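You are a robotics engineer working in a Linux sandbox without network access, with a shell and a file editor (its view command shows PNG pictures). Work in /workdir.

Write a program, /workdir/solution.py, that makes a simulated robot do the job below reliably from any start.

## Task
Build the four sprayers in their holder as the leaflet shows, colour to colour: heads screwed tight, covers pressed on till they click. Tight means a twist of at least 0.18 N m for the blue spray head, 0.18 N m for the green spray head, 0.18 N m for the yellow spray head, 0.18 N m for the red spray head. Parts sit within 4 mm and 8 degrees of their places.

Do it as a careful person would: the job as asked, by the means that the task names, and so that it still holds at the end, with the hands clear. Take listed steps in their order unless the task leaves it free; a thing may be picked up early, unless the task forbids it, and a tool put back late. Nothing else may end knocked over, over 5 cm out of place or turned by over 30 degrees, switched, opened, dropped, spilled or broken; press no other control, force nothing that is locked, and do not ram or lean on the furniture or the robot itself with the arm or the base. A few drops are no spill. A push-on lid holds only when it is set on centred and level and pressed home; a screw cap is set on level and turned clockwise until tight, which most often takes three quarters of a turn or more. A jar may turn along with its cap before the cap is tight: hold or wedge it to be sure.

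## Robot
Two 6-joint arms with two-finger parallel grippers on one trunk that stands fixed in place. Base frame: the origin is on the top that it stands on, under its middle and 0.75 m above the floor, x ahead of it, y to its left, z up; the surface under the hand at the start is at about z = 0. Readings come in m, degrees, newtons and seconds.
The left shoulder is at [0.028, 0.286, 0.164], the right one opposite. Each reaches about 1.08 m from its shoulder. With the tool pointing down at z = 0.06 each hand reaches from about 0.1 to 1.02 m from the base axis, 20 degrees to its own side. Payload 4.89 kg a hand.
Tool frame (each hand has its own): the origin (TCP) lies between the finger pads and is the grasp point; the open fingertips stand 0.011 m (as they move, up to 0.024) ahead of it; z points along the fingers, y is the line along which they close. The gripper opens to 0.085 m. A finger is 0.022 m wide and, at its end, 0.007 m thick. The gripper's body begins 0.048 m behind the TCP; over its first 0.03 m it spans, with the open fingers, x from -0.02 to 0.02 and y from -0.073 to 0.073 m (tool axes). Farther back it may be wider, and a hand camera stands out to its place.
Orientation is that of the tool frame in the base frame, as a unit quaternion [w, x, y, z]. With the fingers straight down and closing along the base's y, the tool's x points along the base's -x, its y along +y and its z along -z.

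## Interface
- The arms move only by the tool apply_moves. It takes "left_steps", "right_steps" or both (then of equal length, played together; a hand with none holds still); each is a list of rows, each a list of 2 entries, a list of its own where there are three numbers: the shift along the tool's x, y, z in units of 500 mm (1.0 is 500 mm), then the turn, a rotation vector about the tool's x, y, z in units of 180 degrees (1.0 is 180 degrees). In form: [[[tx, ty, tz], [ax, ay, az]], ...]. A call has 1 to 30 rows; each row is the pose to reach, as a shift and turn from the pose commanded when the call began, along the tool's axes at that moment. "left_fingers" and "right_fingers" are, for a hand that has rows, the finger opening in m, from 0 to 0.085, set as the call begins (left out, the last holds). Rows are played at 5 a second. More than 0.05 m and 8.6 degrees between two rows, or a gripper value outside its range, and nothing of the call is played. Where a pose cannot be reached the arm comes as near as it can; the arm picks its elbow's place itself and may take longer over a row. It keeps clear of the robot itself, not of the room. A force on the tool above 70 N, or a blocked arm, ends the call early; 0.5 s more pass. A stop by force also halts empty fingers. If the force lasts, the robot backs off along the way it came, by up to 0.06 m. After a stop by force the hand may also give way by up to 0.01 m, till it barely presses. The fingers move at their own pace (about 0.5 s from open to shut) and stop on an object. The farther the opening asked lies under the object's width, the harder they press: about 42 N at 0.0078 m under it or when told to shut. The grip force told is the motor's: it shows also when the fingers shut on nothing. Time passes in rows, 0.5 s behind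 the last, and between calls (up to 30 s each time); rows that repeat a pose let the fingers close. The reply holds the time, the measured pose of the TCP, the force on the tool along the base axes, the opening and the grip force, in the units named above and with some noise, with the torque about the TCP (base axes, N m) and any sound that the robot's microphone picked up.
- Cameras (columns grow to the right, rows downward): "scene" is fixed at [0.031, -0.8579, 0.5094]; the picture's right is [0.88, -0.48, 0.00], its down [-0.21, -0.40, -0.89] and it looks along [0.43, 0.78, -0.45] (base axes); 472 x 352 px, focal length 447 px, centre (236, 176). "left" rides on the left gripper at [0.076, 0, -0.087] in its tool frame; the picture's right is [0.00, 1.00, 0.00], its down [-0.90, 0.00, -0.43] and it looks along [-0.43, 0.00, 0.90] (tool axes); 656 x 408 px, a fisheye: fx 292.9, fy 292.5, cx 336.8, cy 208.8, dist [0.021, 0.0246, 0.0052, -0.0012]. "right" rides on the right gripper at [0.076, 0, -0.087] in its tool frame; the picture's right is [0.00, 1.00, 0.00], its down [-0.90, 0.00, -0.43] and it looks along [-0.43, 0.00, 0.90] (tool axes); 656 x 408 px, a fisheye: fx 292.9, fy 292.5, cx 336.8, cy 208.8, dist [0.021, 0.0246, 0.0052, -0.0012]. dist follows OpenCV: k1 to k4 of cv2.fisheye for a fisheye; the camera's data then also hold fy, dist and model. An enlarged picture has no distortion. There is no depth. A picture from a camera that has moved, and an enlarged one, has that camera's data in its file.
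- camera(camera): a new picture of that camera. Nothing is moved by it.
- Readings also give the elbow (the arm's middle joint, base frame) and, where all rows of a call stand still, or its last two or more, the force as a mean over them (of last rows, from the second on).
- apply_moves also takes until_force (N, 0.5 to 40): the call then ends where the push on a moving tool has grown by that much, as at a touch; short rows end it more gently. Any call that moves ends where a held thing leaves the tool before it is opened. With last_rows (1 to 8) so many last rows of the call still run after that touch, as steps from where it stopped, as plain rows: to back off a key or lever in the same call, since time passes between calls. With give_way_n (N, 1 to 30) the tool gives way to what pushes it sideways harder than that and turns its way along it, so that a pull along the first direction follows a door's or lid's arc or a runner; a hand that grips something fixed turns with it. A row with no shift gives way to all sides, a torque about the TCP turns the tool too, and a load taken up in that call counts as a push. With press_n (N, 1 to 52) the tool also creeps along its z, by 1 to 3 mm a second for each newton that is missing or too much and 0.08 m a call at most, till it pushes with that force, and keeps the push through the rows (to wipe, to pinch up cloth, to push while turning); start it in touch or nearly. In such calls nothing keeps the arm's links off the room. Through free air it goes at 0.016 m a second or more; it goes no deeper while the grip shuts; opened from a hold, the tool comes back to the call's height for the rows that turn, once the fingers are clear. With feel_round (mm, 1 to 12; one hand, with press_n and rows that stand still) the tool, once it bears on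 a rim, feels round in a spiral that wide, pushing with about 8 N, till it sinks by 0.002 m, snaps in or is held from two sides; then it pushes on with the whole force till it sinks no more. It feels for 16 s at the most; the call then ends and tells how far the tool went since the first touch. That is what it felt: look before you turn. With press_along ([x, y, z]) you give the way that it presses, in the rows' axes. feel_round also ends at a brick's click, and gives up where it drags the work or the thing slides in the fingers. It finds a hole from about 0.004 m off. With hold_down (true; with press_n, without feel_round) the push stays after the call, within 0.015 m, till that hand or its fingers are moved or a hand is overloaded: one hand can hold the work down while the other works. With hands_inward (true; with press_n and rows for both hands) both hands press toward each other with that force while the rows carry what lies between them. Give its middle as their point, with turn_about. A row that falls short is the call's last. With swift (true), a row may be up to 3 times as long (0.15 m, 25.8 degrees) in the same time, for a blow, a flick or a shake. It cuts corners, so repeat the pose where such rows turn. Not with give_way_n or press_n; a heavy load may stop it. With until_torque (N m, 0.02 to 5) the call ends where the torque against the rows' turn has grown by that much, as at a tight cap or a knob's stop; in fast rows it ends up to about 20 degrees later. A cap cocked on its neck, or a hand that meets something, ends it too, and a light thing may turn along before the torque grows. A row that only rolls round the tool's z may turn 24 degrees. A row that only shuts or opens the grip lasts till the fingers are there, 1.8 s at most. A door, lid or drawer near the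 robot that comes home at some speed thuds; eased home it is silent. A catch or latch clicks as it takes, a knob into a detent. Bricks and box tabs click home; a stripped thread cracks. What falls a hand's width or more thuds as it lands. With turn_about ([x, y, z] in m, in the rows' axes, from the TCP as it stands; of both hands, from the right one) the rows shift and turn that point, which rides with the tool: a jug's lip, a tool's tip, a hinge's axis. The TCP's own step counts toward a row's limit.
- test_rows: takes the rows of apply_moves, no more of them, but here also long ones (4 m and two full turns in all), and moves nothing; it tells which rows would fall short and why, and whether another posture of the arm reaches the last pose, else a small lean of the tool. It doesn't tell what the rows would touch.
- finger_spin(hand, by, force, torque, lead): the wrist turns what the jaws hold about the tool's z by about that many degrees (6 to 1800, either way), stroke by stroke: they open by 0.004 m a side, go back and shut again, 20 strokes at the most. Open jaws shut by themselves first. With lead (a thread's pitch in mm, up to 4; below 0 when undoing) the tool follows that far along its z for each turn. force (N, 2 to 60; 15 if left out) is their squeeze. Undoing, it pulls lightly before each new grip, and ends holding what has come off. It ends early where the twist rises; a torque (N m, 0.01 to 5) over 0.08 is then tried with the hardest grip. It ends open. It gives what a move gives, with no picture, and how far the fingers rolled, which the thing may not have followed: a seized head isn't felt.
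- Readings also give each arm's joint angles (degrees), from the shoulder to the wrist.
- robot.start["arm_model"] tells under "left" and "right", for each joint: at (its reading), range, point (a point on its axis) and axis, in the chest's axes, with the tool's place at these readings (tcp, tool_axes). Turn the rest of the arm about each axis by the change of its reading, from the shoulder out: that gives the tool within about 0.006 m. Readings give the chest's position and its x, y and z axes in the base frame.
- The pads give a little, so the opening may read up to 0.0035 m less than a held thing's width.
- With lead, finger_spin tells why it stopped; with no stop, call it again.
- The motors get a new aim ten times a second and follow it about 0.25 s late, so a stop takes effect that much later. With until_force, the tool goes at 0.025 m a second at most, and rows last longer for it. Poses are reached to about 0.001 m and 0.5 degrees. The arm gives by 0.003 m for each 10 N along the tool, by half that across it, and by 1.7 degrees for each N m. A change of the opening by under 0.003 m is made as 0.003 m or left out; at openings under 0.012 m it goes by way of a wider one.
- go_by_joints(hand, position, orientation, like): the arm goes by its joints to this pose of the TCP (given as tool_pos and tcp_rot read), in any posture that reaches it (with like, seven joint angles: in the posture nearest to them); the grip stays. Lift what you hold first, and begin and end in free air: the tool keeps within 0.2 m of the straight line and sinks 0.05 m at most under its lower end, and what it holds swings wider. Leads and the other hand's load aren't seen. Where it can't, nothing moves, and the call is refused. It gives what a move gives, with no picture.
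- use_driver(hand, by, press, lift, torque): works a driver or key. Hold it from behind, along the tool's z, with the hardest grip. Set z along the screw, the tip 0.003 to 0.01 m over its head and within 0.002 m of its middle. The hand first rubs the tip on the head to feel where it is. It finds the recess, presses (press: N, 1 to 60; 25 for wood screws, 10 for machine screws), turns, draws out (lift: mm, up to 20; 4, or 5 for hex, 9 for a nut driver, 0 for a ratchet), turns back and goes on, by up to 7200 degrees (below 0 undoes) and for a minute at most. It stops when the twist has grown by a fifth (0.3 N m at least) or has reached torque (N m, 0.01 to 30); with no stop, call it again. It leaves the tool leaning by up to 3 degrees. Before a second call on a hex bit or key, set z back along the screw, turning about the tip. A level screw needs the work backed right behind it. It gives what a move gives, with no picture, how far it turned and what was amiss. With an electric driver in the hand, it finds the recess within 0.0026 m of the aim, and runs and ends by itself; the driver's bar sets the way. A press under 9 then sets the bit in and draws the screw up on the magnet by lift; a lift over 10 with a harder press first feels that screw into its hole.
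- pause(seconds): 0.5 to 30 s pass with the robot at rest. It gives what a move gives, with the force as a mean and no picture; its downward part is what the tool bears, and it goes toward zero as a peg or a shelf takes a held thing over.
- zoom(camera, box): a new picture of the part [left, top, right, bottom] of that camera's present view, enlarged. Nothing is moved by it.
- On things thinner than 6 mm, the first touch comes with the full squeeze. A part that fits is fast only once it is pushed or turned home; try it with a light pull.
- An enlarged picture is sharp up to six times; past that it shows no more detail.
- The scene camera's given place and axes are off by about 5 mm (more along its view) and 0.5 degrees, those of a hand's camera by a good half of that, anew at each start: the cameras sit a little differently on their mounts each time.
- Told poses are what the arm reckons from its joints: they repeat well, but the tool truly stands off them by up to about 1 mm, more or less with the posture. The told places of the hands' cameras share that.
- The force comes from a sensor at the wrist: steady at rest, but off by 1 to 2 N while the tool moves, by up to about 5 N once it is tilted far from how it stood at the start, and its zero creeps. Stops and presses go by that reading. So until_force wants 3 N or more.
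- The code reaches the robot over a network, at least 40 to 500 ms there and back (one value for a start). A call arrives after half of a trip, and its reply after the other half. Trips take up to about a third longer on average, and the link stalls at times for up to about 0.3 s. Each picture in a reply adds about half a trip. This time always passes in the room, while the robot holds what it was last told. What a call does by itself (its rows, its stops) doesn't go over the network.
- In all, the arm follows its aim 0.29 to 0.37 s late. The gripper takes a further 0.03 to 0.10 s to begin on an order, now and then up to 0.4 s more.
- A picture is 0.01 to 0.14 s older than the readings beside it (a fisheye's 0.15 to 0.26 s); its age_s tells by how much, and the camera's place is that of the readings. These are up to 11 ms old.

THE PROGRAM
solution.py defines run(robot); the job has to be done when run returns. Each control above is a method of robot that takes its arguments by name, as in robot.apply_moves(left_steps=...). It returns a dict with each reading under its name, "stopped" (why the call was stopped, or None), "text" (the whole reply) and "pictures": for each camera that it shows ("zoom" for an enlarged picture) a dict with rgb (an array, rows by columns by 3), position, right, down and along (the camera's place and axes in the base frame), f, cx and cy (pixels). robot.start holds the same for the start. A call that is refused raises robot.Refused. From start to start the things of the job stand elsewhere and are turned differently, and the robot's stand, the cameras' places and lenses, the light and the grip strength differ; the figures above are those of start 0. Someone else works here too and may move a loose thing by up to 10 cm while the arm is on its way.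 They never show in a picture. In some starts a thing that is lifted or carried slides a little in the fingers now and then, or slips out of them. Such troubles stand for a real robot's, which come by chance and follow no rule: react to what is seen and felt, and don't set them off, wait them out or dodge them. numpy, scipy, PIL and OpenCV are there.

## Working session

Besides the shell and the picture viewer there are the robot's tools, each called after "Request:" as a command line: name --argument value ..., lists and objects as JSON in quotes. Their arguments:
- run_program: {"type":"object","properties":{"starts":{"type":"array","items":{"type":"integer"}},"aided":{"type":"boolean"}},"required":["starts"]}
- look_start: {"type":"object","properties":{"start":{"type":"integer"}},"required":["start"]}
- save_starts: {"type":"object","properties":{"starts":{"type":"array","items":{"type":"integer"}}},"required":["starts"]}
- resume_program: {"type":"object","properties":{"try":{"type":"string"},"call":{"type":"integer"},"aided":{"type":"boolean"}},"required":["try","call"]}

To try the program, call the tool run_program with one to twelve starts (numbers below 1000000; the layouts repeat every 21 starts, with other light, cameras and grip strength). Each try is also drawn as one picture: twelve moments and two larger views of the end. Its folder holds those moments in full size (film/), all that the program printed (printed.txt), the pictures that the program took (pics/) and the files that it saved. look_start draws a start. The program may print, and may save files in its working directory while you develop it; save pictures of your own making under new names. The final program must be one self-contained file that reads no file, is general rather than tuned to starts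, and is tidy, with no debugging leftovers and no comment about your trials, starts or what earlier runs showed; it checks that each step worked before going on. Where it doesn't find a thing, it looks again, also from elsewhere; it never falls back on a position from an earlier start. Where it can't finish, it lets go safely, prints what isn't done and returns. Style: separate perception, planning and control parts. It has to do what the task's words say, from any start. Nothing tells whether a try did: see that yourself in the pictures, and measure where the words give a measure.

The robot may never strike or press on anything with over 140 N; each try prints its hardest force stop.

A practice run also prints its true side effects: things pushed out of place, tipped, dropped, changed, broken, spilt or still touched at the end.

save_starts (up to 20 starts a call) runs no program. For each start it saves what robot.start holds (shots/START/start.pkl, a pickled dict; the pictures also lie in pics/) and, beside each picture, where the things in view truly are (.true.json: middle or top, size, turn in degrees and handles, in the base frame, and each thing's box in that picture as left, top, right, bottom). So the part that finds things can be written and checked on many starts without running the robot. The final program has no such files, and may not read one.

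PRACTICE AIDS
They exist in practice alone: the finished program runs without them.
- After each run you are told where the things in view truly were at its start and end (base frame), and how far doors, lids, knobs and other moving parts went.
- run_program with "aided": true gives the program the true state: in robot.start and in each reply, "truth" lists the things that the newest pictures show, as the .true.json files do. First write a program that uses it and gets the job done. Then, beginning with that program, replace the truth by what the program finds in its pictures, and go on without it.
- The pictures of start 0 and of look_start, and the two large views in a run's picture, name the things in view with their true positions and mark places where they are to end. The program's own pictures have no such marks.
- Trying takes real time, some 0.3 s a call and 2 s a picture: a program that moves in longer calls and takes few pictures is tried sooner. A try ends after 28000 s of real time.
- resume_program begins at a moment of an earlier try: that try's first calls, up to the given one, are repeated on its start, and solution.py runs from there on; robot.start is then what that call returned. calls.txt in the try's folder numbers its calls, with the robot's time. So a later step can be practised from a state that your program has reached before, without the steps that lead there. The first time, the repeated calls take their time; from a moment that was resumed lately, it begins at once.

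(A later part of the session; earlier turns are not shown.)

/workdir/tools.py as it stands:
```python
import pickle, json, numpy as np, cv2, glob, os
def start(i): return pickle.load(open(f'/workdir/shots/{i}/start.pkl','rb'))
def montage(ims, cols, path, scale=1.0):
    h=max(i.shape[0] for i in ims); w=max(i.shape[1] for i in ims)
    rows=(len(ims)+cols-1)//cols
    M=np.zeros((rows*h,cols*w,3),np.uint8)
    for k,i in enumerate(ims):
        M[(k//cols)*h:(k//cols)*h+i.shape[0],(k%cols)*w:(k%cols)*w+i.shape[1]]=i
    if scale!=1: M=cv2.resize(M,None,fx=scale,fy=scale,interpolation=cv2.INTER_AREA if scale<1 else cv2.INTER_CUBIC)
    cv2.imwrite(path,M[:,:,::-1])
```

View /workdir/tmp/a.png

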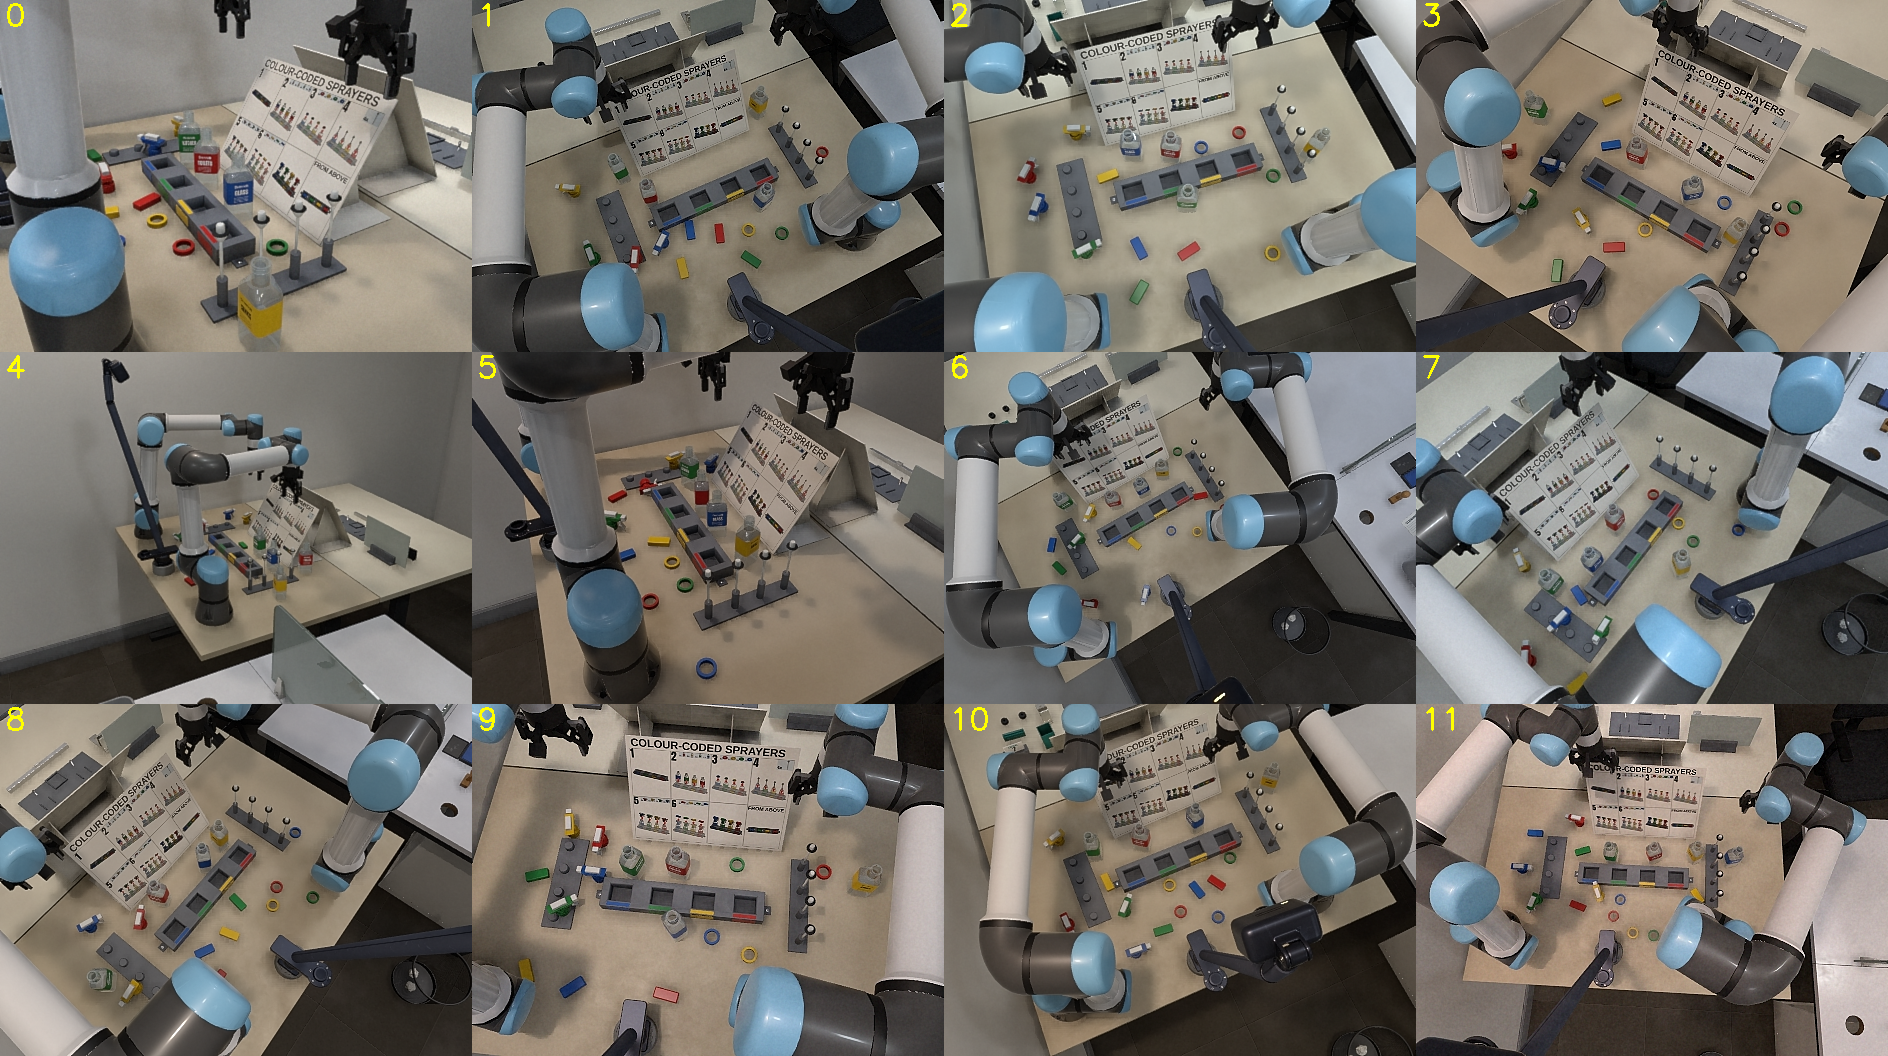

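View /workdir/tmp/b.png

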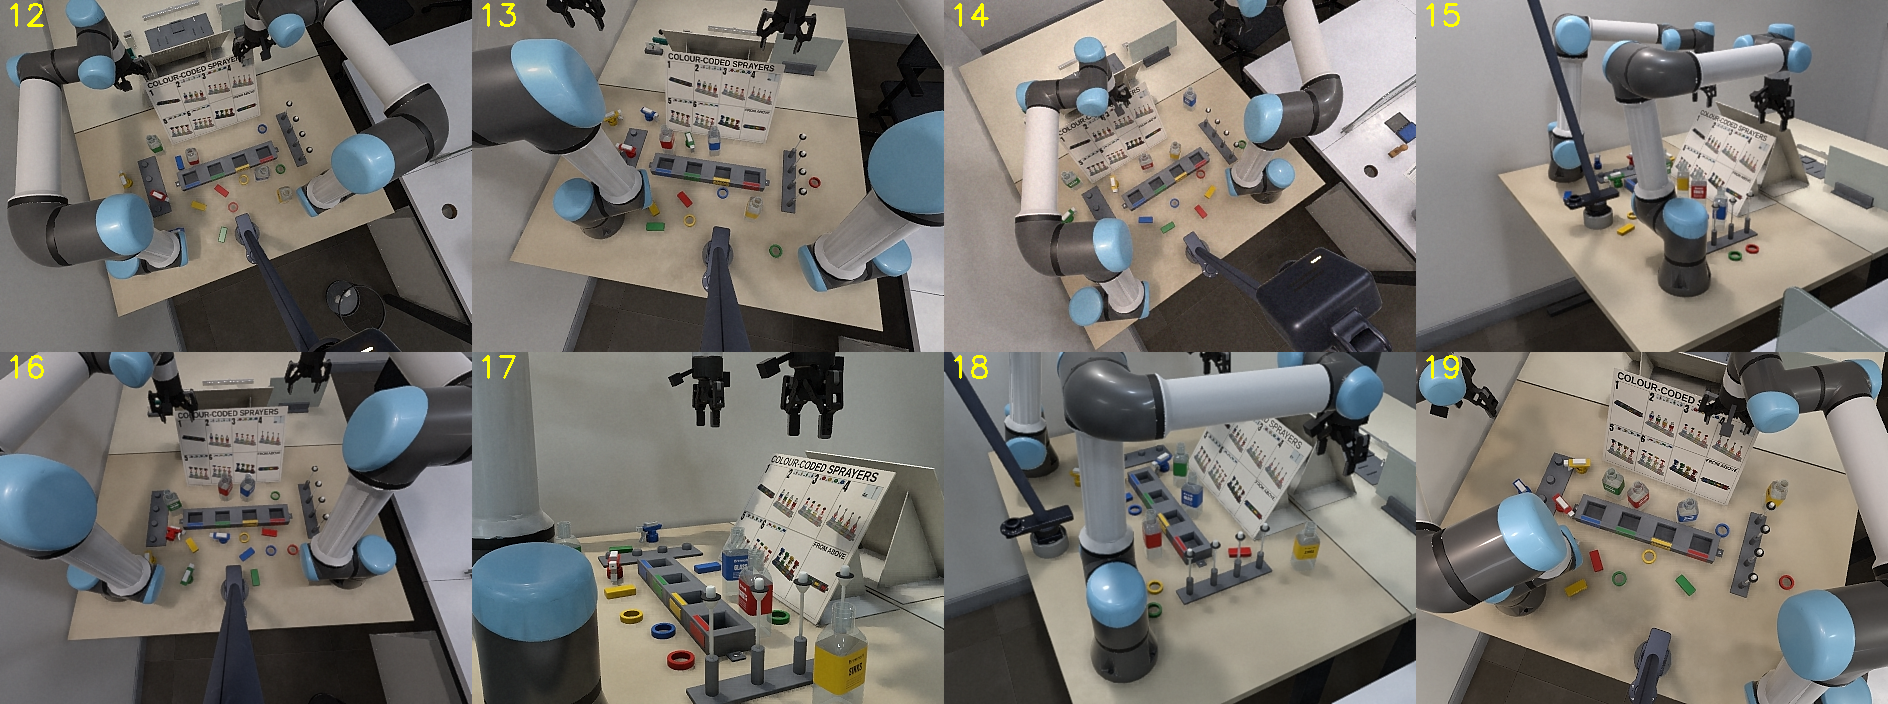

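```bash
cd /workdir; python3 -c "
import json
for i in range(20):
    T={}
    for c in ('scene','left','right'):
        for t in json.load(open(f'shots/{i}/pics/000_{c}.true.json'))['things']:
            T[(t['name'],tuple(t['centre']))]=t
    print('---',i)
    for k,t in sorted(T.items()): 
        if t['name']!='dip tube' or k[1][0]<0.3: print('  ',t['name'],t['centre'],t['yaw'],t['tilt'],t['foot_top_z'], {a:b for a,b in t.items() if a not in ('name','centre','yaw','tilt','foot_top_z','size','box')} or '')
" > tmp/truth.txt; head -150 tmp/truth.txt
```

```text
--- 0
   blue label bottle [0.416, -0.16, 0.073] 168.0 0 [0.0, 0.146] 
   blue neck ring [0.162, -0.133, 0.006] -53.0 0 [0.0, 0.011] 
   blue pump cover [0.637, 0.198, 0.008] 100.0 0 [0.0, 0.016] 
   blue spray head [0.358, 0.218, 0.037] 124.0 0 [0.008, 0.066] 
   dip tube [0.267, -0.38, 0.083] -90.0 1 [0.008, 0.159] 
   green label bottle [0.431, 0.121, 0.073] 152.0 0 [0.0, 0.146] 
   green neck ring [0.426, -0.293, 0.006] -85.0 0 [0.0, 0.011] 
   green pump cover [0.217, 0.287, 0.008] 97.0 0 [0.0, 0.016] 
   red label bottle [0.419, -0.006, 0.073] 142.0 0 [0.0, 0.146] 
   red neck ring [0.272, -0.209, 0.006] -50.0 0 [0.0, 0.011] 
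   yellow label bottle [0.281, -0.469, 0.073] 93.0 0 [0.0, 0.146] 
   yellow neck ring [0.259, -0.099, 0.006] 171.0 0 [0.0, 0.011] 
   yellow spray head [0.482, 0.314, 0.031] -84.0 5 [-0.001, 0.064] 
--- 1
   blue label bottle [0.257, -0.196, 0.073] 106.0 0 [0.0, 0.146] 
   blue neck ring [0.138, -0.304, 0.006] -88.0 0 [0.0, 0.011] 
   blue pump cover [0.271, 0.054, 0.008] -15.0 0 [0.0, 0.016] 
   blue spray head [0.262, 0.154, 0.029] 130.0 0 [0.0, 0.058] 
   dip tube [0.267, -0.38, 0.083] -90.0 1 [0.008, 0.159] 
   green label bottle [0.543, 0.186, 0.073] 7.0 0 [0.0, 0.146] 
   green neck ring [0.139, -0.207, 0.006] 33.0 0 [0.0, 0.011] 
   green pump cover [0.107, -0.079, 0.008] 30.0 0 [0.0, 0.016] 
   green spray head [0.324, 0.357, 0.029] 2.0 0 [0.0, 0.058] 
   red label bottle [0.422, 0.126, 0.073] -9.0 0 [0.0, 0.146] 
   red neck ring [0.333, -0.48, 0.006] 133.0 0 [0.0, 0.011] 
   yellow label bottle [0.578, -0.348, 0.073] -163.0 0 [0.0, 0.146] 
   yellow neck ring [0.193, -0.116, 0.006] -68.0 0 [0.0, 0.011] 
--- 2
   blue label bottle [0.467, 0.067, 0.073] -110.0 0 [0.0, 0.146] 
   blue neck ring [0.427, -0.137, 0.006] -144.0 0 [0.0, 0.011] 
   blue pump cover [0.188, 0.124, 0.008] -169.0 0 [0.0, 0.016] 
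   blue spray head [0.375, 0.363, 0.029] 149.0 0 [0.0, 0.058] 
   dip tube [0.267, -0.38, 0.083] -90.0 1 [0.008, 0.159] 
   green label bottle [0.27, -0.041, 0.073] 69.0 0 [0.0, 0.146] 
   green neck ring [0.277, -0.312, 0.006] 29.0 0 [0.0, 0.011] 
   green pump cover [0.075, 0.153, 0.008] -46.0 0 [0.0, 0.016] 
   green spray head [0.222, 0.254, 0.029] -80.0 0 [0.0, 0.058] 
   red label bottle [0.428, -0.042, 0.073] 63.0 0 [0.0, 0.146] 
   red neck ring [0.441, -0.264, 0.006] 162.0 0 [0.0, 0.011] 
   yellow label bottle [0.314, -0.443, 0.073] -56.0 0 [0.0, 0.146] 
   yellow neck ring [0.066, -0.223, 0.006] -32.0 0 [0.0, 0.011] 
--- 3
   blue label bottle [0.381, -0.113, 0.073] -48.0 0 [0.0, 0.146] 
   blue neck ring [0.416, -0.21, 0.006] -113.0 0 [0.0, 0.011] 
   blue pump cover [0.402, 0.184, 0.008] 131.0 0 [0.0, 0.016] 
   blue spray head [0.247, 0.287, 0.037] -73.0 0 [0.008, 0.066] 
   dip tube [0.217, -0.33, 0.083] -90.0 1 [0.008, 0.159] 
   dip tube [0.286, -0.33, 0.083] -90.0 0 [0.008, 0.159] 
   green label bottle [0.37, 0.434, 0.073] -71.0 0 [0.0, 0.146] 
   green neck ring [0.51, -0.395, 0.006] 166.0 0 [0.0, 0.011] 
   green pump cover [-0.001, 0.1, 0.008] -151.0 0 [0.0, 0.016] 
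   green spray head [0.112, 0.283, 0.029] -178.0 0 [0.0, 0.058] 
   red label bottle [0.4, 0.084, 0.073] -81.0 0 [0.0, 0.146] 
   red neck ring [0.43, -0.39, 0.006] 68.0 0 [0.0, 0.011] 
   yellow label bottle [0.335, -0.273, 0.073] -11.0 0 [0.0, 0.146] 
   yellow neck ring [0.224, -0.049, 0.006] 18.0 0 [0.0, 0.011] 
--- 4
   blue label bottle [0.446, -0.218, 0.073] -88.0 0 [0.0, 0.146] 
   blue neck ring [0.099, 0.035, 0.006] 131.0 0 [0.0, 0.011] 
   blue pump cover [0.252, 0.051, 0.008] 33.0 0 [0.0, 0.016] 
   blue spray head [0.531, 0.401, 0.029] 12.0 0 [0.0, 0.058] 
   dip tube [0.267, -0.33, 0.083] -90.0 1 [0.008, 0.159] 
   green label bottle [0.46, -0.068, 0.073] 92.0 0 [0.0, 0.146] 
   green neck ring [0.165, -0.29, 0.006] -61.0 0 [0.0, 0.011] 
   green pump cover [0.435, 0.052, 0.008] 88.0 0 [0.0, 0.016] 
   green spray head [0.185, 0.282, 0.015] 99.0 100 [-0.006, 0.037] 
   red label bottle [0.566, -0.299, 0.073] 161.0 0 [0.0, 0.146] 
   red neck ring [0.235, -0.061, 0.006] -123.0 0 [0.0, 0.011] 
   yellow label bottle [0.352, -0.429, 0.073] 77.0 0 [0.0, 0.146] 
   yellow neck ring [0.162, -0.222, 0.006] 91.0 0 [0.0, 0.011] 
--- 5
   blue label bottle [0.418, -0.119, 0.073] -21.0 0 [0.0, 0.146] 
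   blue neck ring [0.211, -0.491, 0.006] -93.0 0 [0.0, 0.011] 
   blue pump cover [0.146, -0.105, 0.008] -175.0 0 [0.0, 0.016] 
   blue spray head [0.566, 0.218, 0.029] 35.0 0 [0.0, 0.058] 
   dip tube [0.267, -0.38, 0.083] -90.0 1 [0.008, 0.159] 
   green label bottle [0.451, 0.152, 0.073] -67.0 0 [0.0, 0.146] 
   green neck ring [0.257, -0.268, 0.006] -153.0 0 [0.0, 0.011] 
   green spray head [0.156, 0.034, 0.029] -37.0 0 [0.0, 0.058] 
   red label bottle [0.425, -0.001, 0.073] 69.0 0 [0.0, 0.146] 
   red neck ring [0.162, -0.28, 0.006] 7.0 0 [0.0, 0.011] 
   yellow label bottle [0.438, -0.254, 0.073] -163.0 0 [0.0, 0.146] 
   yellow neck ring [0.255, -0.18, 0.006] -37.0 0 [0.0, 0.011] 
   yellow spray head [0.451, 0.284, 0.037] 15.0 0 [0.008, 0.066] 
--- 6
   blue label bottle [0.443, -0.11, 0.073] -90.0 0 [0.0, 0.146] 
   blue neck ring [0.229, -0.126, 0.006] 164.0 0 [0.0, 0.011] 
   blue pump cover [0.434, 0.339, 0.008] 143.0 0 [0.0, 0.016] 
   blue spray head [0.051, 0.097, 0.029] 138.0 0 [0.0, 0.058] 
   dip tube [0.267, -0.38, 0.083] -90.0 1 [0.008, 0.159] 
   green label bottle [0.553, 0.198, 0.073] -87.0 0 [0.0, 0.146] 
   green neck ring [0.532, -0.337, 0.006] 144.0 0 [0.0, 0.011] 
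   green pump cover [0.329, 0.354, 0.008] 16.0 0 [0.0, 0.016] 
   green spray head [0.384, 0.232, 0.037] 109.0 0 [0.008, 0.066] 
   red label bottle [0.455, 0.019, 0.073] -108.0 0 [0.0, 0.146] 
   red neck ring [0.194, -0.376, 0.006] -71.0 0 [0.0, 0.011] 
   yellow label bottle [0.467, -0.223, 0.073] -117.0 0 [0.0, 0.146] 
   yellow neck ring [0.169, -0.22, 0.006] -75.0 0 [0.0, 0.011] 
--- 7
   blue label bottle [0.359, 0.114, 0.073] -91.0 0 [0.0, 0.146] 
   blue neck ring [0.052, -0.264, 0.006] 10.0 0 [0.0, 0.011] 
   blue pump cover [0.341, 0.214, 0.008] 161.0 0 [0.0, 0.016] 
   blue spray head [0.327, 0.304, 0.037] 85.0 0 [0.008, 0.066] 
   dip tube [0.217, -0.33, 0.083] -90.0 1 [0.008, 0.159] 
   dip tube [0.286, -0.33, 0.083] -90.0 0 [0.008, 0.159] 
   green label bottle [0.413, 0.236, 0.073] 92.0 0 [0.0, 0.146] 
   green neck ring [0.153, -0.141, 0.006] 96.0 0 [0.0, 0.011] 
   green pump cover [0.097, 0.126, 0.008] -157.0 0 [0.0, 0.016] 
   green spray head [0.212, 0.258, 0.036] 98.0 18 [-0.004, 0.076] 
   red label bottle [0.39, -0.036, 0.073] 91.0 0 [0.0, 0.146] 
   red neck ring [0.365, -0.213, 0.006] 118.0 0 [0.0, 0.011] 
   yellow label bottle [0.136, -0.033, 0.073] -35.0 0 [0.0, 0.146] 
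   yellow neck ring [0.229, -0.168, 0.006] 52.0 0 [0.0, 0.011] 
--- 8
   blue label bottle [0.422, -0.094, 0.073] -40.0 0 [0.0, 0.146] 
   blue neck ring [0.248, -0.396, 0.006] 122.0 0 [0.0, 0.011] 
   blue pump cover [0.232, 0.136, 0.008] -117.0 0 [0.0, 0.016] 
   blue spray head [0.564, 0.289, 0.029] -109.0 0 [0.0, 0.058] 
   dip tube [0.267, -0.33, 0.083] -90.0 1 [0.008, 0.159] 
   green label bottle [0.401, 0.384, 0.073] 131.0 0 [0.0, 0.146] 
   green neck ring [0.062, -0.225, 0.006] -25.0 0 [0.0, 0.011] 
   green pump cover [0.249, -0.056, 0.008] 171.0 0 [0.0, 0.016] 
   green spray head [0.183, 0.334, 0.015] 74.0 100 [-0.006, 0.037] 
   red label bottle [0.454, 0.091, 0.073] -157.0 0 [0.0, 0.146] 
   red neck ring [0.18, -0.181, 0.006] -93.0 0 [0.0, 0.011] 
   yellow label bottle [0.433, -0.191, 0.073] 171.0 0 [0.0, 0.146] 
   yellow neck ring [0.152, -0.119, 0.006] -87.0 0 [0.0, 0.011] 
--- 9
   blue label bottle [0.267, -0.061, 0.073] 42.0 0 [0.0, 0.146] 
   blue neck ring [0.258, -0.156, 0.006] 124.0 0 [0.0, 0.011] 
   blue pump cover [0.095, 0.177, 0.008] 130.0 0 [0.0, 0.016] 
   blue spray head [0.394, 0.178, 0.029] 86.0 4 [-0.003, 0.061] 
   dip tube [0.267, -0.38, 0.083] -90.0 1 [0.008, 0.159] 
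   green label bottle [0.422, 0.07, 0.073] -21.0 0 [0.0, 0.146] 
   green neck ring [0.467, -0.206, 0.006] -163.0 0 [0.0, 0.011] 
   green pump cover [0.38, 0.336, 0.008] 110.0 0 [0.0, 0.016] 
   green spray head [0.295, 0.234, 0.037] -56.0 0 [0.008, 0.066] 
   red label bottle [0.431, -0.05, 0.073] -103.0 0 [0.0, 0.146] 
   red neck ring [0.47, -0.445, 0.006] 94.0 0 [0.0, 0.011] 
   yellow label bottle [0.431, -0.538, 0.073] -96.0 0 [0.0, 0.146] 
   yellow neck ring [0.221, -0.256, 0.006] -150.0 0 [0.0, 0.011] 
--- 10
   blue label bottle [0.439, -0.169, 0.073] 10.0 0 [0.0, 0.146] 
   blue neck ring [0.107, -0.105, 0.006] 61.0 0 [0.0, 0.011] 
   blue pump cover [0.218, -0.079, 0.008] 13.0 0 [0.0, 0.016] 
   blue spray head [0.103, 0.173, 0.029] -93.0 0 [0.0, 0.058] 
   dip tube [0.267, -0.38, 0.083] -90.0 1 [0.008, 0.159] 
   green label bottle [0.479, 0.184, 0.073] 162.0 0 [0.0, 0.146] 
   green neck ring [0.279, -0.231, 0.006] 140.0 0 [0.0, 0.011] 
```

```bash
cd /workdir; cat > solution.py <<'E'
import numpy as np, pickle
from scipy.spatial.transform import Rotation as Rot
def run(robot):
    s=robot.start
    print([k for k in s])
    print(dir(robot))
    r=robot.zoom(camera='scene',box=[140,20,340,170])
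    print(r['text'], {k:v for k,v in r['pictures']['zoom'].items() if k!='rgb'}, r['pictures']['zoom']['rgb'].shape)
    for b in ([150,30,240,100],[215,30,305,100],[260,30,350,100],[150,80,240,150],[215,80,305,150],[260,80,350,150]):
        robot.zoom(camera='scene',box=b)
    print(s.get('truth'))
E
```

```text
(no output)
```

Request:
run_program --starts '[9]' --aided true

```text
start 9: the program ran to its end; ended at 4 s after 7 calls; force stops 0; side effects: none; picture: runs/003_start9/film.png
truly, at the start (base frame, m): blue label bottle middle [0.267, -0.061, 0.073], turned 42.0 degrees; blue neck ring middle [0.258, -0.156, 0.006], turned 124.0 degrees; dip tube middle [0.267, -0.38, 0.083], turned -90.0 degrees; green label bottle middle [0.422, 0.07, 0.073], turned -21.0 degrees; green neck ring middle [0.467, -0.206, 0.006], turned -163.0 degrees; dip tube middle [0.336, -0.38, 0.083], turned -90.0 degrees; yellow label bottle middle [0.431, -0.538, 0.073], turned -96.0 degrees; yellow neck ring middle [0.221, -0.256, 0.006], turned -150.0 degrees; dip tube middle [0.403, -0.38, 0.083], turned -90.0 degrees; red label bottle middle [0.431, -0.05, 0.073], turned -103.0 degrees; red neck ring middle [0.47, -0.445, 0.006], turned 94.0 degrees; dip tube middle [0.472, -0.38, 0.083], turned -90.0 degrees; blue spray head middle [0.394, 0.178, 0.029], turned 86.0 degrees; blue pump cover middle [0.095, 0.177, 0.008], turned 130.0 degrees; green spray head middle [0.295, 0.234, 0.037], turned -56.0 degrees; green pump cover middle [0.38, 0.336, 0.008], turned 110.0 degrees
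truly, at the end (base frame, m): blue label bottle middle [0.267, -0.061, 0.073], turned 42.0 degrees; blue neck ring middle [0.258, -0.156, 0.006], turned 124.0 degrees; dip tube middle [0.267, -0.38, 0.083], turned -90.0 degrees; green label bottle middle [0.422, 0.07, 0.073], turned -21.0 degrees; green neck ring middle [0.467, -0.206, 0.006], turned -163.0 degrees; dip tube middle [0.336, -0.38, 0.083], turned -90.0 degrees; yellow label bottle middle [0.431, -0.538, 0.073], turned -96.0 degrees; yellow neck ring middle [0.221, -0.256, 0.006], turned -150.0 degrees; dip tube middle [0.403, -0.38, 0.083], turned -90.0 degrees; red label bottle middle [0.431, -0.05, 0.073], turned -103.0 degrees; red neck ring middle [0.47, -0.445, 0.006], turned 94.0 degrees; dip tube middle [0.472, -0.38, 0.083], turned -90.0 degrees; blue spray head middle [0.394, 0.178, 0.029], turned 86.0 degrees; blue pump cover middle [0.095, 0.177, 0.008], turned 130.0 degrees; green spray head middle [0.295, 0.234, 0.037], turned -56.0 degrees; green pump cover middle [0.38, 0.336, 0.008], turned 110.0 degrees
,  0.    ]), 'down': array([-0.9376, -0.1017, -0.3326]), 'along': array([ 0.3306,  0.0359, -0.9431]), 'f': 1012.5, 'cx': 226.6, 'cy': 366.1, 'age_s': 0.019} (352, 472, 3)
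[{'name': 'blue label bottle', 'centre': [0.267, -0.061, 0.073], 'size': [0.056, 0.044, 0.146], 'yaw': 42.0, 'tilt': 0, 'foot_top_z': [0.0, 0.146]}, {'name': 'blue neck ring', 'centre': [0.258, -0.156, 0.006], 'size': [0.042, 0.04, 0.011], 'yaw': 124.0, 'tilt': 0, 'foot_top_z': [0.0, 0.011]}, {'name': 'dip tube', 'centre': [0.267, -0.38, 0.083], 'size': [0.026, 0.026, 0.151], 'yaw': -90.0, 'tilt': 1, 'foot_top_z': [0.008, 0.159]}, {'name': 'green label bottle', 'centre': [0.422, 0.07, 0.073], 'size': [0.056, 0.044, 0.146], 'yaw': -21.0, 'tilt': 0, 'foot_top_z': [0.0, 0.146]}, {'name': 'green neck ring', 'centre': [0.467, -0.206, 0.006], 'size': [0.042, 0.04, 0.011], 'yaw': -163.0, 'tilt': 0, 'foot_top_z': [0.0, 0.011]}, {'name': 'dip tube', 'centre': [0.336, -0.38, 0.083], 'size': [0.026, 0.026, 0.151], 'yaw': -90.0, 'tilt': 0, 'foot_top_z': [0.008, 0.159]}, {'name': 'yellow label bottle', 'centre': [0.431, -0.538, 0.073], 'size': [0.056, 0.044, 0.146], 'yaw': -96.0, 'tilt': 0, 'foot_top_z': [0.0, 0.146]}, {'name': 'yellow neck ring', 'centre': [0.221, -0.256, 0.006], 'size': [0.042, 0.04, 0.011], 'yaw': -150.0, 'tilt': 0, 'foot_top_z': [0.0, 0.011]}, {'name': 'dip tube', 'centre': [0.403, -0.38, 0.083], 'size': [0.026, 0.026, 0.151], 'yaw': -90.0, 'tilt': 1, 'foot_top_z': [0.008, 0.159]}, {'name': 'red label bottle', 'centre': [0.431, -0.05, 0.073], 'size': [0.056, 0.044, 0.146], 'yaw': -103.0, 'tilt': 0, 'foot_top_z': [0.0, 0.146]}, {'name': 'red neck ring', 'centre': [0.47, -0.445, 0.006], 'size': [0.042, 0.04, 0.011], 'yaw': 94.0, 'tilt': 0, 'foot_top_z': [0.0, 0.011]}, {'name': 'dip tube', 'centre': [0.472, -0.38, 0.083], 'size': [0.026, 0.026, 0.151], 'yaw': -90.0, 'tilt': 0, 'foot_top_z': [0.008, 0.159]}, {'name': 'blue spray head', 'centre': [0.394, 0.178, 0.029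], 'size': [0.08, 0.033, 0.058], 'yaw': 86.0, 'tilt': 4, 'foot_top_z': [-0.003, 0.061]}, {'name': 'blue pump cover', 'centre': [0.095, 0.177, 0.008], 'size': [0.062, 0.027, 0.016], 'yaw': 130.0, 'tilt': 0, 'foot_top_z': [0.0, 0.016]}, {'name': 'green spray head', 'centre': [0.295, 0.234, 0.037], 'size': [0.08, 0.033, 0.058], 'yaw': -56.0, 'tilt': 0, 'foot_top_z': [0.008, 0.066]}, {'name': 'green pump cover', 'centre': [0.38, 0.336, 0.008], 'size': [0.062, 0.027, 0.016], 'yaw': 110.0, 'tilt': 0, 'foot_top_z': [0.0, 0.016]}]
```

```bash
cd /workdir; ls runs/003_start9 runs/003_start9/*/; head -c 1500 runs/003_start9/printed.txt; cat runs/003_start9/calls.txt; sed -n 150,400p tmp/truth.txt | grep -E "head|---"
```

```text
runs/003_start9:
calls.txt
film
film.png
pics
printed.txt
solution.py

runs/003_start9/film/:
00_0s.png
01_0s.png
02_0s.png
03_0s.png
04_0s.png
05_0s.png
06_4s.png
07_4s.png
08_4s.png
09_4s.png
10_4s.png
11_4s.png

runs/003_start9/pics/:
000_left.json
000_left.png
000_right.json
000_right.png
000_scene.json
000_scene.png
001_zoom.json
001_zoom.png
002_zoom.json
002_zoom.png
003_zoom.json
003_zoom.png
004_zoom.json
004_zoom.png
005_zoom.json
005_zoom.png
006_zoom.json
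006_zoom.png
007_zoom.json
007_zoom.png
['stopped', 'text', 'time_s', 'left_tool_pos', 'left_tcp_rot', 'left_force', 'left_ft_torque', 'left_gripper_width', 'left_grasp_force', 'left_joint angles', 'left_elbow', 'right_tool_pos', 'right_tcp_rot', 'right_force', 'right_ft_torque', 'right_gripper_width', 'right_grasp_force', 'right_joint angles', 'right_elbow', 'chest position', 'chest axes', 'truth', 'pictures', 'arm_model']
['Refused', '__class__', '__delattr__', '__dict__', '__dir__', '__doc__', '__eq__', '__firstlineno__', '__format__', '__ge__', '__getattr__', '__getattribute__', '__getstate__', '__gt__', '__hash__', '__init__', '__init_subclass__', '__le__', '__lt__', '__module__', '__ne__', '__new__', '__reduce__', '__reduce_ex__', '__repr__', '__setattr__', '__sizeof__', '__static_attributes__', '__str__', '__subclasshook__', '__weakref__', '_answer', '_n', 'start']
2.35 times; it has an f, cx and cy of its own {'position': array([ 0.0101, -0.1698,  1.1135]), 'right': array([ 0.1079, -0.9942,  0.    ]), 'down': array([-0.9376, -0.1017, -0.3326]), 'along': array([ 0.3306,  0.0359, -0.9431]), 'f': 1012.5, 'cx': 226.6, 'cy': 366.1, 'age_s': 0.019} (352, 472, 3)
[{'name': 'blue label bottle', 'centre': [0.267, -0.061, 0.073], 'size': [0.056, 0.044, 0.146], 'yaw': 42.0, 'tilt': 0, 'foot_top_z': [0.0, 0.146]}, {'name': 'blue neck ring', 'centre': [0.258, -0.156, 0.006], 'size': [0.042, 0.04, 0.011], 'yaw': 124.0, 'tilt': 0, 'foot_top_z': [0.0, 0.011]}, {'name': 'dip tube', 'centre': [0.267, -0.38, 0.083], 'size': [1 0.2 s zoom
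2 0.9 s zoom
3 1.5 s zoom
4 2.1 s zoom
5 2.8 s zoom
6 3.4 s zoom
7 4.0 s zoom
   green spray head [0.251, 0.158, 0.029] -43.0 0 [0.0, 0.058] 
--- 11
   blue spray head [0.302, 0.364, 0.029] -90.0 0 [0.0, 0.058] 
   green spray head [0.166, 0.3, 0.032] 159.0 12 [-0.005, 0.068] 
--- 12
   blue spray head [0.1, 0.271, 0.029] 81.0 0 [0.0, 0.058] 
   green spray head [0.24, 0.435, 0.029] -76.0 0 [0.0, 0.058] 
--- 13
   blue spray head [0.514, 0.366, 0.029] -107.0 0 [0.0, 0.058] 
   green spray head [0.406, 0.172, 0.029] -153.0 0 [0.0, 0.058] 
--- 14
   blue spray head [0.172, 0.275, 0.029] 174.0 0 [0.0, 0.058] 
   green spray head [0.433, 0.377, 0.029] -74.0 0 [0.0, 0.058] 
--- 15
   blue spray head [0.205, 0.423, 0.029] 62.0 0 [0.0, 0.058] 
   green spray head [0.176, 0.212, 0.03] 165.0 7 [-0.004, 0.064] 
--- 16
   blue spray head [0.205, 0.047, 0.029] 82.0 0 [0.0, 0.058] 
   green spray head [0.063, 0.166, 0.029] -23.0 0 [0.0, 0.058] 
--- 17
   blue spray head [0.407, 0.401, 0.029] -160.0 0 [0.0, 0.058] 
   green spray head [0.149, 0.25, 0.029] -78.0 0 [0.0, 0.058] 
--- 18
   blue spray head [0.43, 0.2, 0.029] -157.0 0 [0.0, 0.058] 
   yellow spray head [0.17, 0.241, 0.029] -41.0 0 [0.0, 0.058] 
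--- 19
   blue spray head [0.337, 0.517, 0.031] -120.0 5 [-0.001, 0.064] 
   green spray head [0.232, 0.339, 0.029] -85.0 0 [0.0, 0.058] 
```

View /workdir/runs/003_start9/film.png

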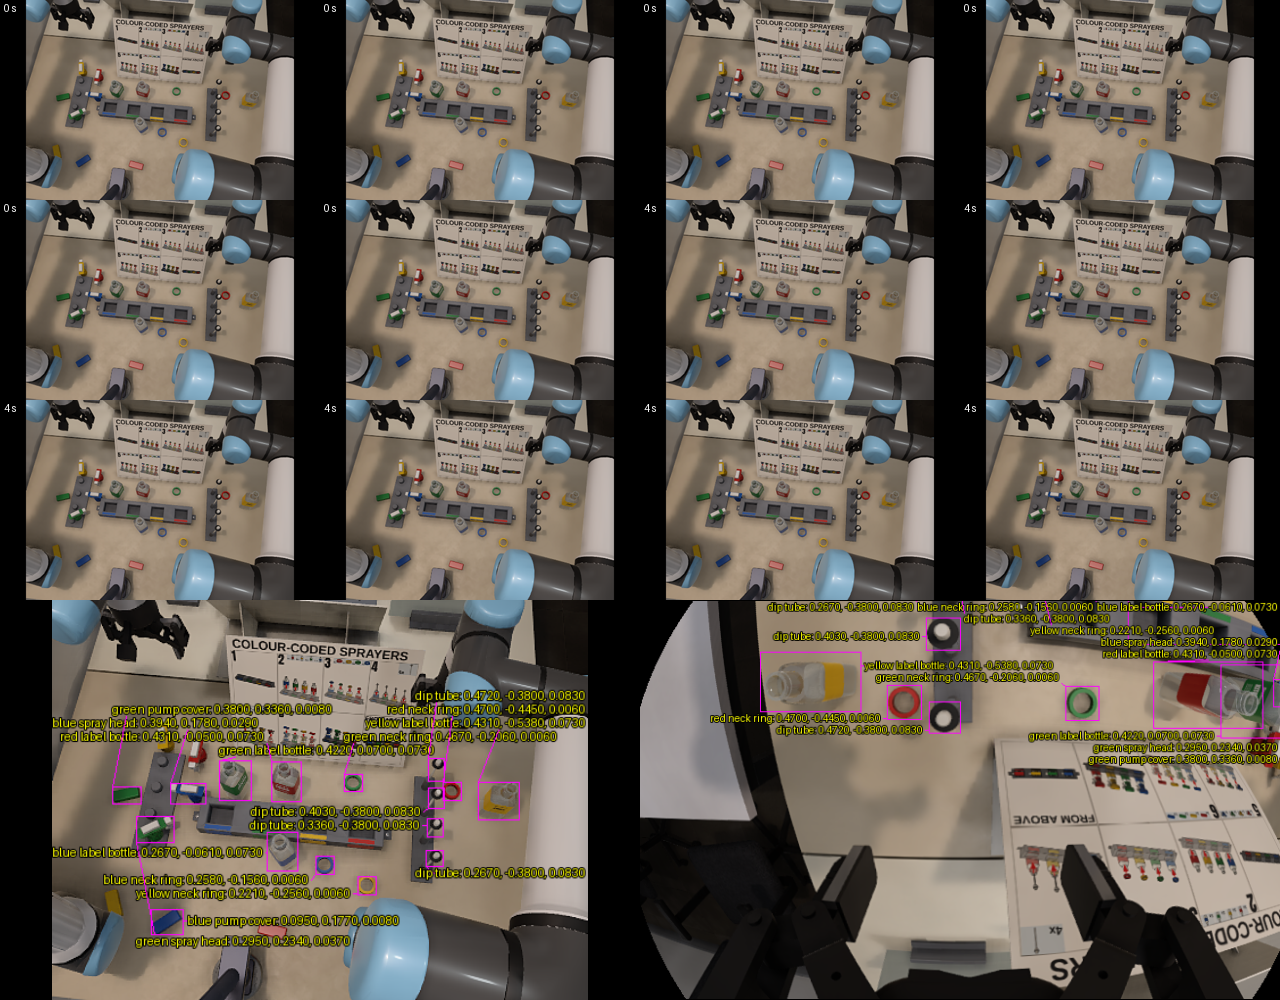

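```bash
cd /workdir; python3 -c "
from tools import *
ims=[cv2.imread(f'runs/003_start9/pics/00{i}_zoom.png')[:,:,::-1] for i in range(2,8)]
montage(ims,3,'tmp/a.png',1.3)"
```

```text
(no output)
```

View /workdir/tmp/a.png

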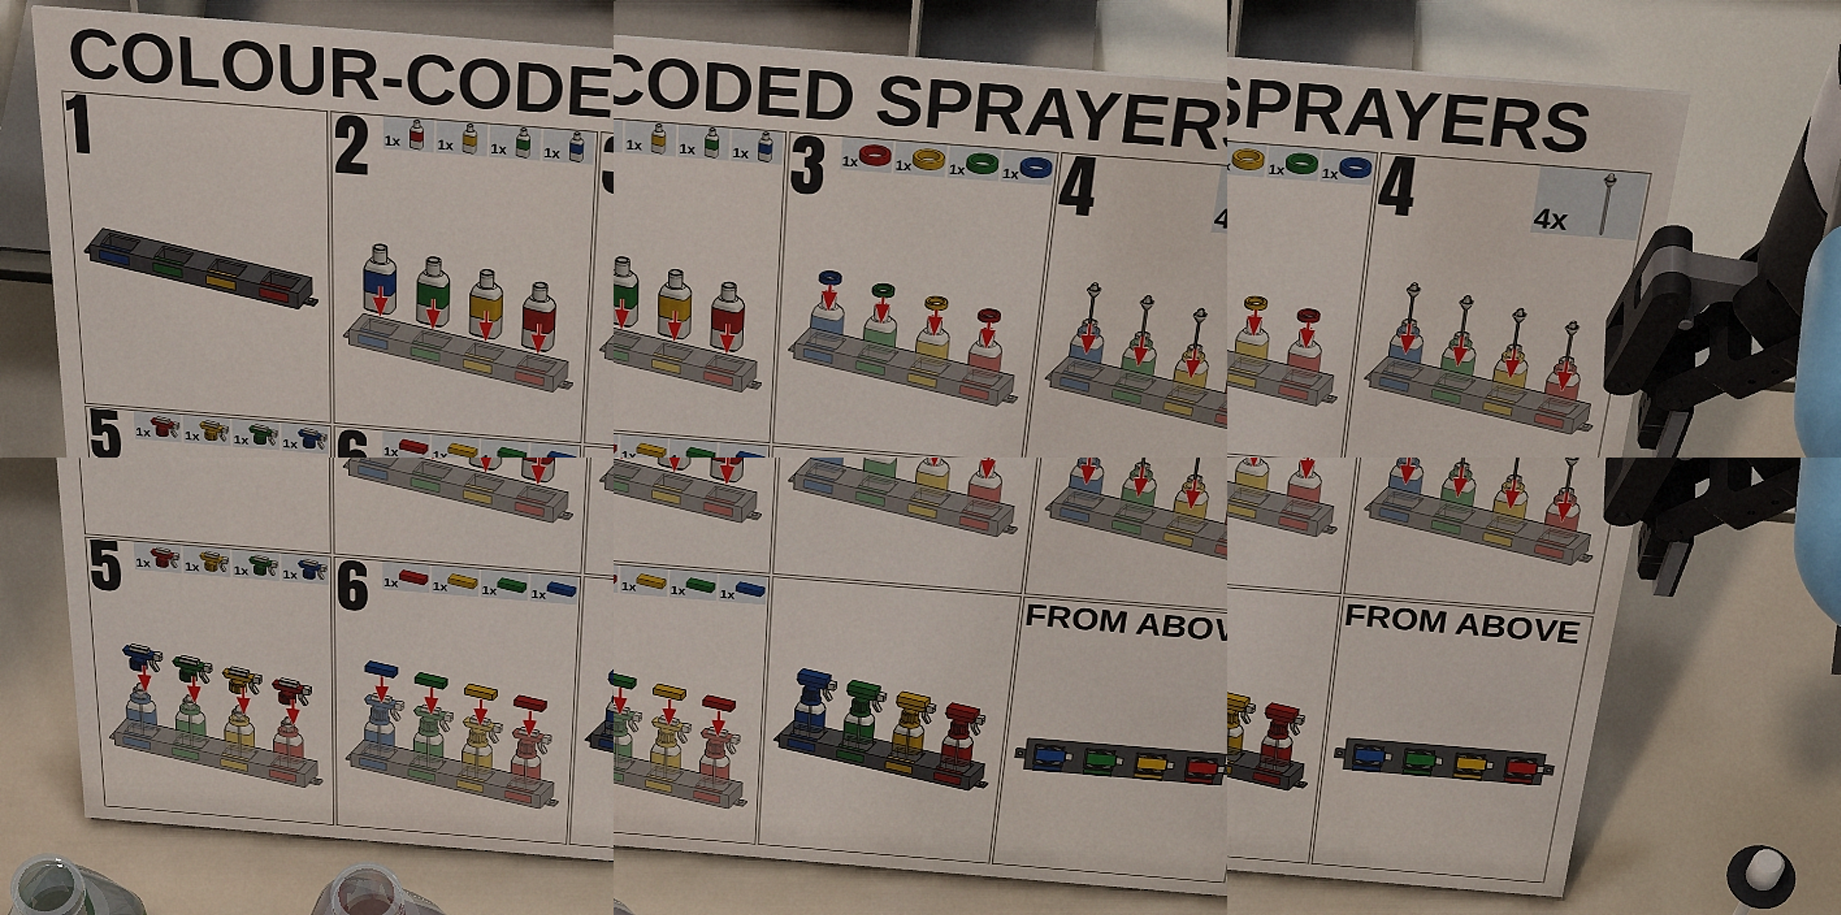

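```bash
cd /workdir; mkdir -p exp; cat > exp/lib0.py <<'E'
import numpy as np, pickle, time
from scipy.spatial.transform import Rotation as Rot
np.set_printoptions(precision=4,suppress=True,linewidth=200)
DOWN=np.diag([-1.,1,-1])
def Rz(a): return Rot.from_euler('z',a,degrees=True).as_matrix()
def Rx(a): return Rot.from_euler('x',a,degrees=True).as_matrix()
def Ry(a): return Rot.from_euler('y',a,degrees=True).as_matrix()
def down(yaw=0,pitch=0): return Rz(yaw)@DOWN@Ry(pitch)
def q2R(q): return Rot.from_quat([q[1],q[2],q[3],q[0]]).as_matrix()
class Arm:
    def __init__(s,robot,name):
        s.r=robot;s.n=name;s.last=robot.start;s.sync()
    def pose(s): return np.array(s.last[s.n+'_tool_pos']),q2R(s.last[s.n+'_tcp_rot'])
    def sync(s): s.p,s.R=s.pose()
    def get(s,k): return np.array(s.last[s.n+'_'+k])
    def go(s,p=None,R=None,fingers=None,step=0.045,astep=8,hold=0,verbose=True,**kw):
        p=s.p if p is None else np.array(p,float); R=s.R if R is None else R
        while True:
            d=s.R.T@(p-s.p); rv=Rot.from_matrix(s.R.T@R).as_rotvec(degrees=True)
            n=max(1,int(np.ceil(np.linalg.norm(d)/step)),int(np.ceil(np.linalg.norm(rv)/astep)))
            m=min(n,30-hold)
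            rows=[[list(d*k/n/0.5),list(rv*k/n/180)] for k in range(1,m+1)]
            if m==n: rows+= [rows[-1]]*hold
            a={s.n+'_steps':rows}
            if fingers is not None: a[s.n+'_fingers']=fingers
            s.last=s.r.apply_moves(**a,**kw)
            if s.last['stopped'] or kw.get('press_n') or kw.get('give_way_n'):
                s.sync();break
            s.p=s.p+s.R@d*m/n; s.R=s.R@Rot.from_rotvec(rv*m/n,degrees=True).as_matrix()
            if m==n:break
        if verbose: s.say()
        return s.last
    def say(s,tag=''):
        p,R=s.pose()
        print(tag,s.n,'t',s.last['time_s'],'p',p,'err',(p-s.p)*1000,'rerr',Rot.from_matrix(R@s.R.T).as_rotvec(degrees=True).round(2),'F',s.get('force'),'T',s.get('ft_torque'),'w',s.get('gripper_width'),s.get('grasp_force'),'q',s.get('joint angles'),s.last['stopped'],[l for l in s.last['text'].split('\n') if not l.startswith(('left_','right_','chest','time_s'))],list(s.last.get('pictures',{})))
    def view(s,pt,dist,yaw=0,pitch=0):
        R=down(yaw,pitch); cam=np.array(pt)-R@np.array([-0.43,0,0.903])*dist
        s.go(cam-R@np.array([0.076,0,-0.087]),R)
    def pic(s): return s.r.camera(camera=s.n)['pictures'][s.n]
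    def zoom(s,u=336.8,v=208.8,k=4):
        w=656/k/2;h=408/k/2
        r=s.r.zoom(camera=s.n,box=[u-w,v-h,u+w,v+h]);z=r['pictures']['zoom']
        print('zoom',{a:b for a,b in z.items() if a!='rgb'},z['rgb'].shape)
        return z
E
cat > exp/e1.py <<'E'
def run(robot):
    L=Arm(robot,'left');R=Arm(robot,'right')
    t=time.time()
    # leaflet
    R.go([0.35,-0.3,0.4]); L.go([0.35,0.3,0.4]); L.pic(); R.pic()
    print(time.time()-t)
    L.view([0.295,0.234,0.037],0.3,0,0); L.pic(); L.zoom(k=5)
    L.view([0.295,0.234,0.037],0.35,34,-35); L.zoom(k=6)
    L.go([0.35,0.3,0.35])
    L.view([0.394,0.178,0.03],0.35,0,-35); L.zoom(k=6)
    L.view([0.394,0.178,0.03],0.35,0,25); L.zoom(k=6)
    L.view([0.38,0.336,0.008],0.25,0,25); L.zoom(k=6)
    L.view([0.38,0.336,0.008],0.3,-70,-30); L.zoom(k=6)
    L.go([0.35,0.4,0.4],down())
    R.view([0.403,-0.38,0.1],0.35,90,-40); R.pic(); R.zoom(k=3); 
    R.view([0.403,-0.38,0.145],0.25,90,-40); R.zoom(k=6)
    R.view([0.431,-0.538,0.12],0.3,0,-35); R.zoom(k=5)
    R.view([0.431,-0.538,0.14],0.25,0,25); R.zoom(k=6)
    R.view([0.221,-0.256,0.006],0.25,0,25); R.zoom(k=6)
    R.view([0.467,-0.206,0.006],0.35,0,-20); R.zoom(k=6)
    R.view([0.33,-0.15,0.03],0.35,0,25); R.pic(); R.zoom(k=3)
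    R.view([0.33,-0.15,0.03],0.35,0,-15); R.pic(); R.zoom(k=3)
    print(time.time()-t)
E
cat exp/lib0.py exp/e1.py > solution.py
```

```text
(no output)
```

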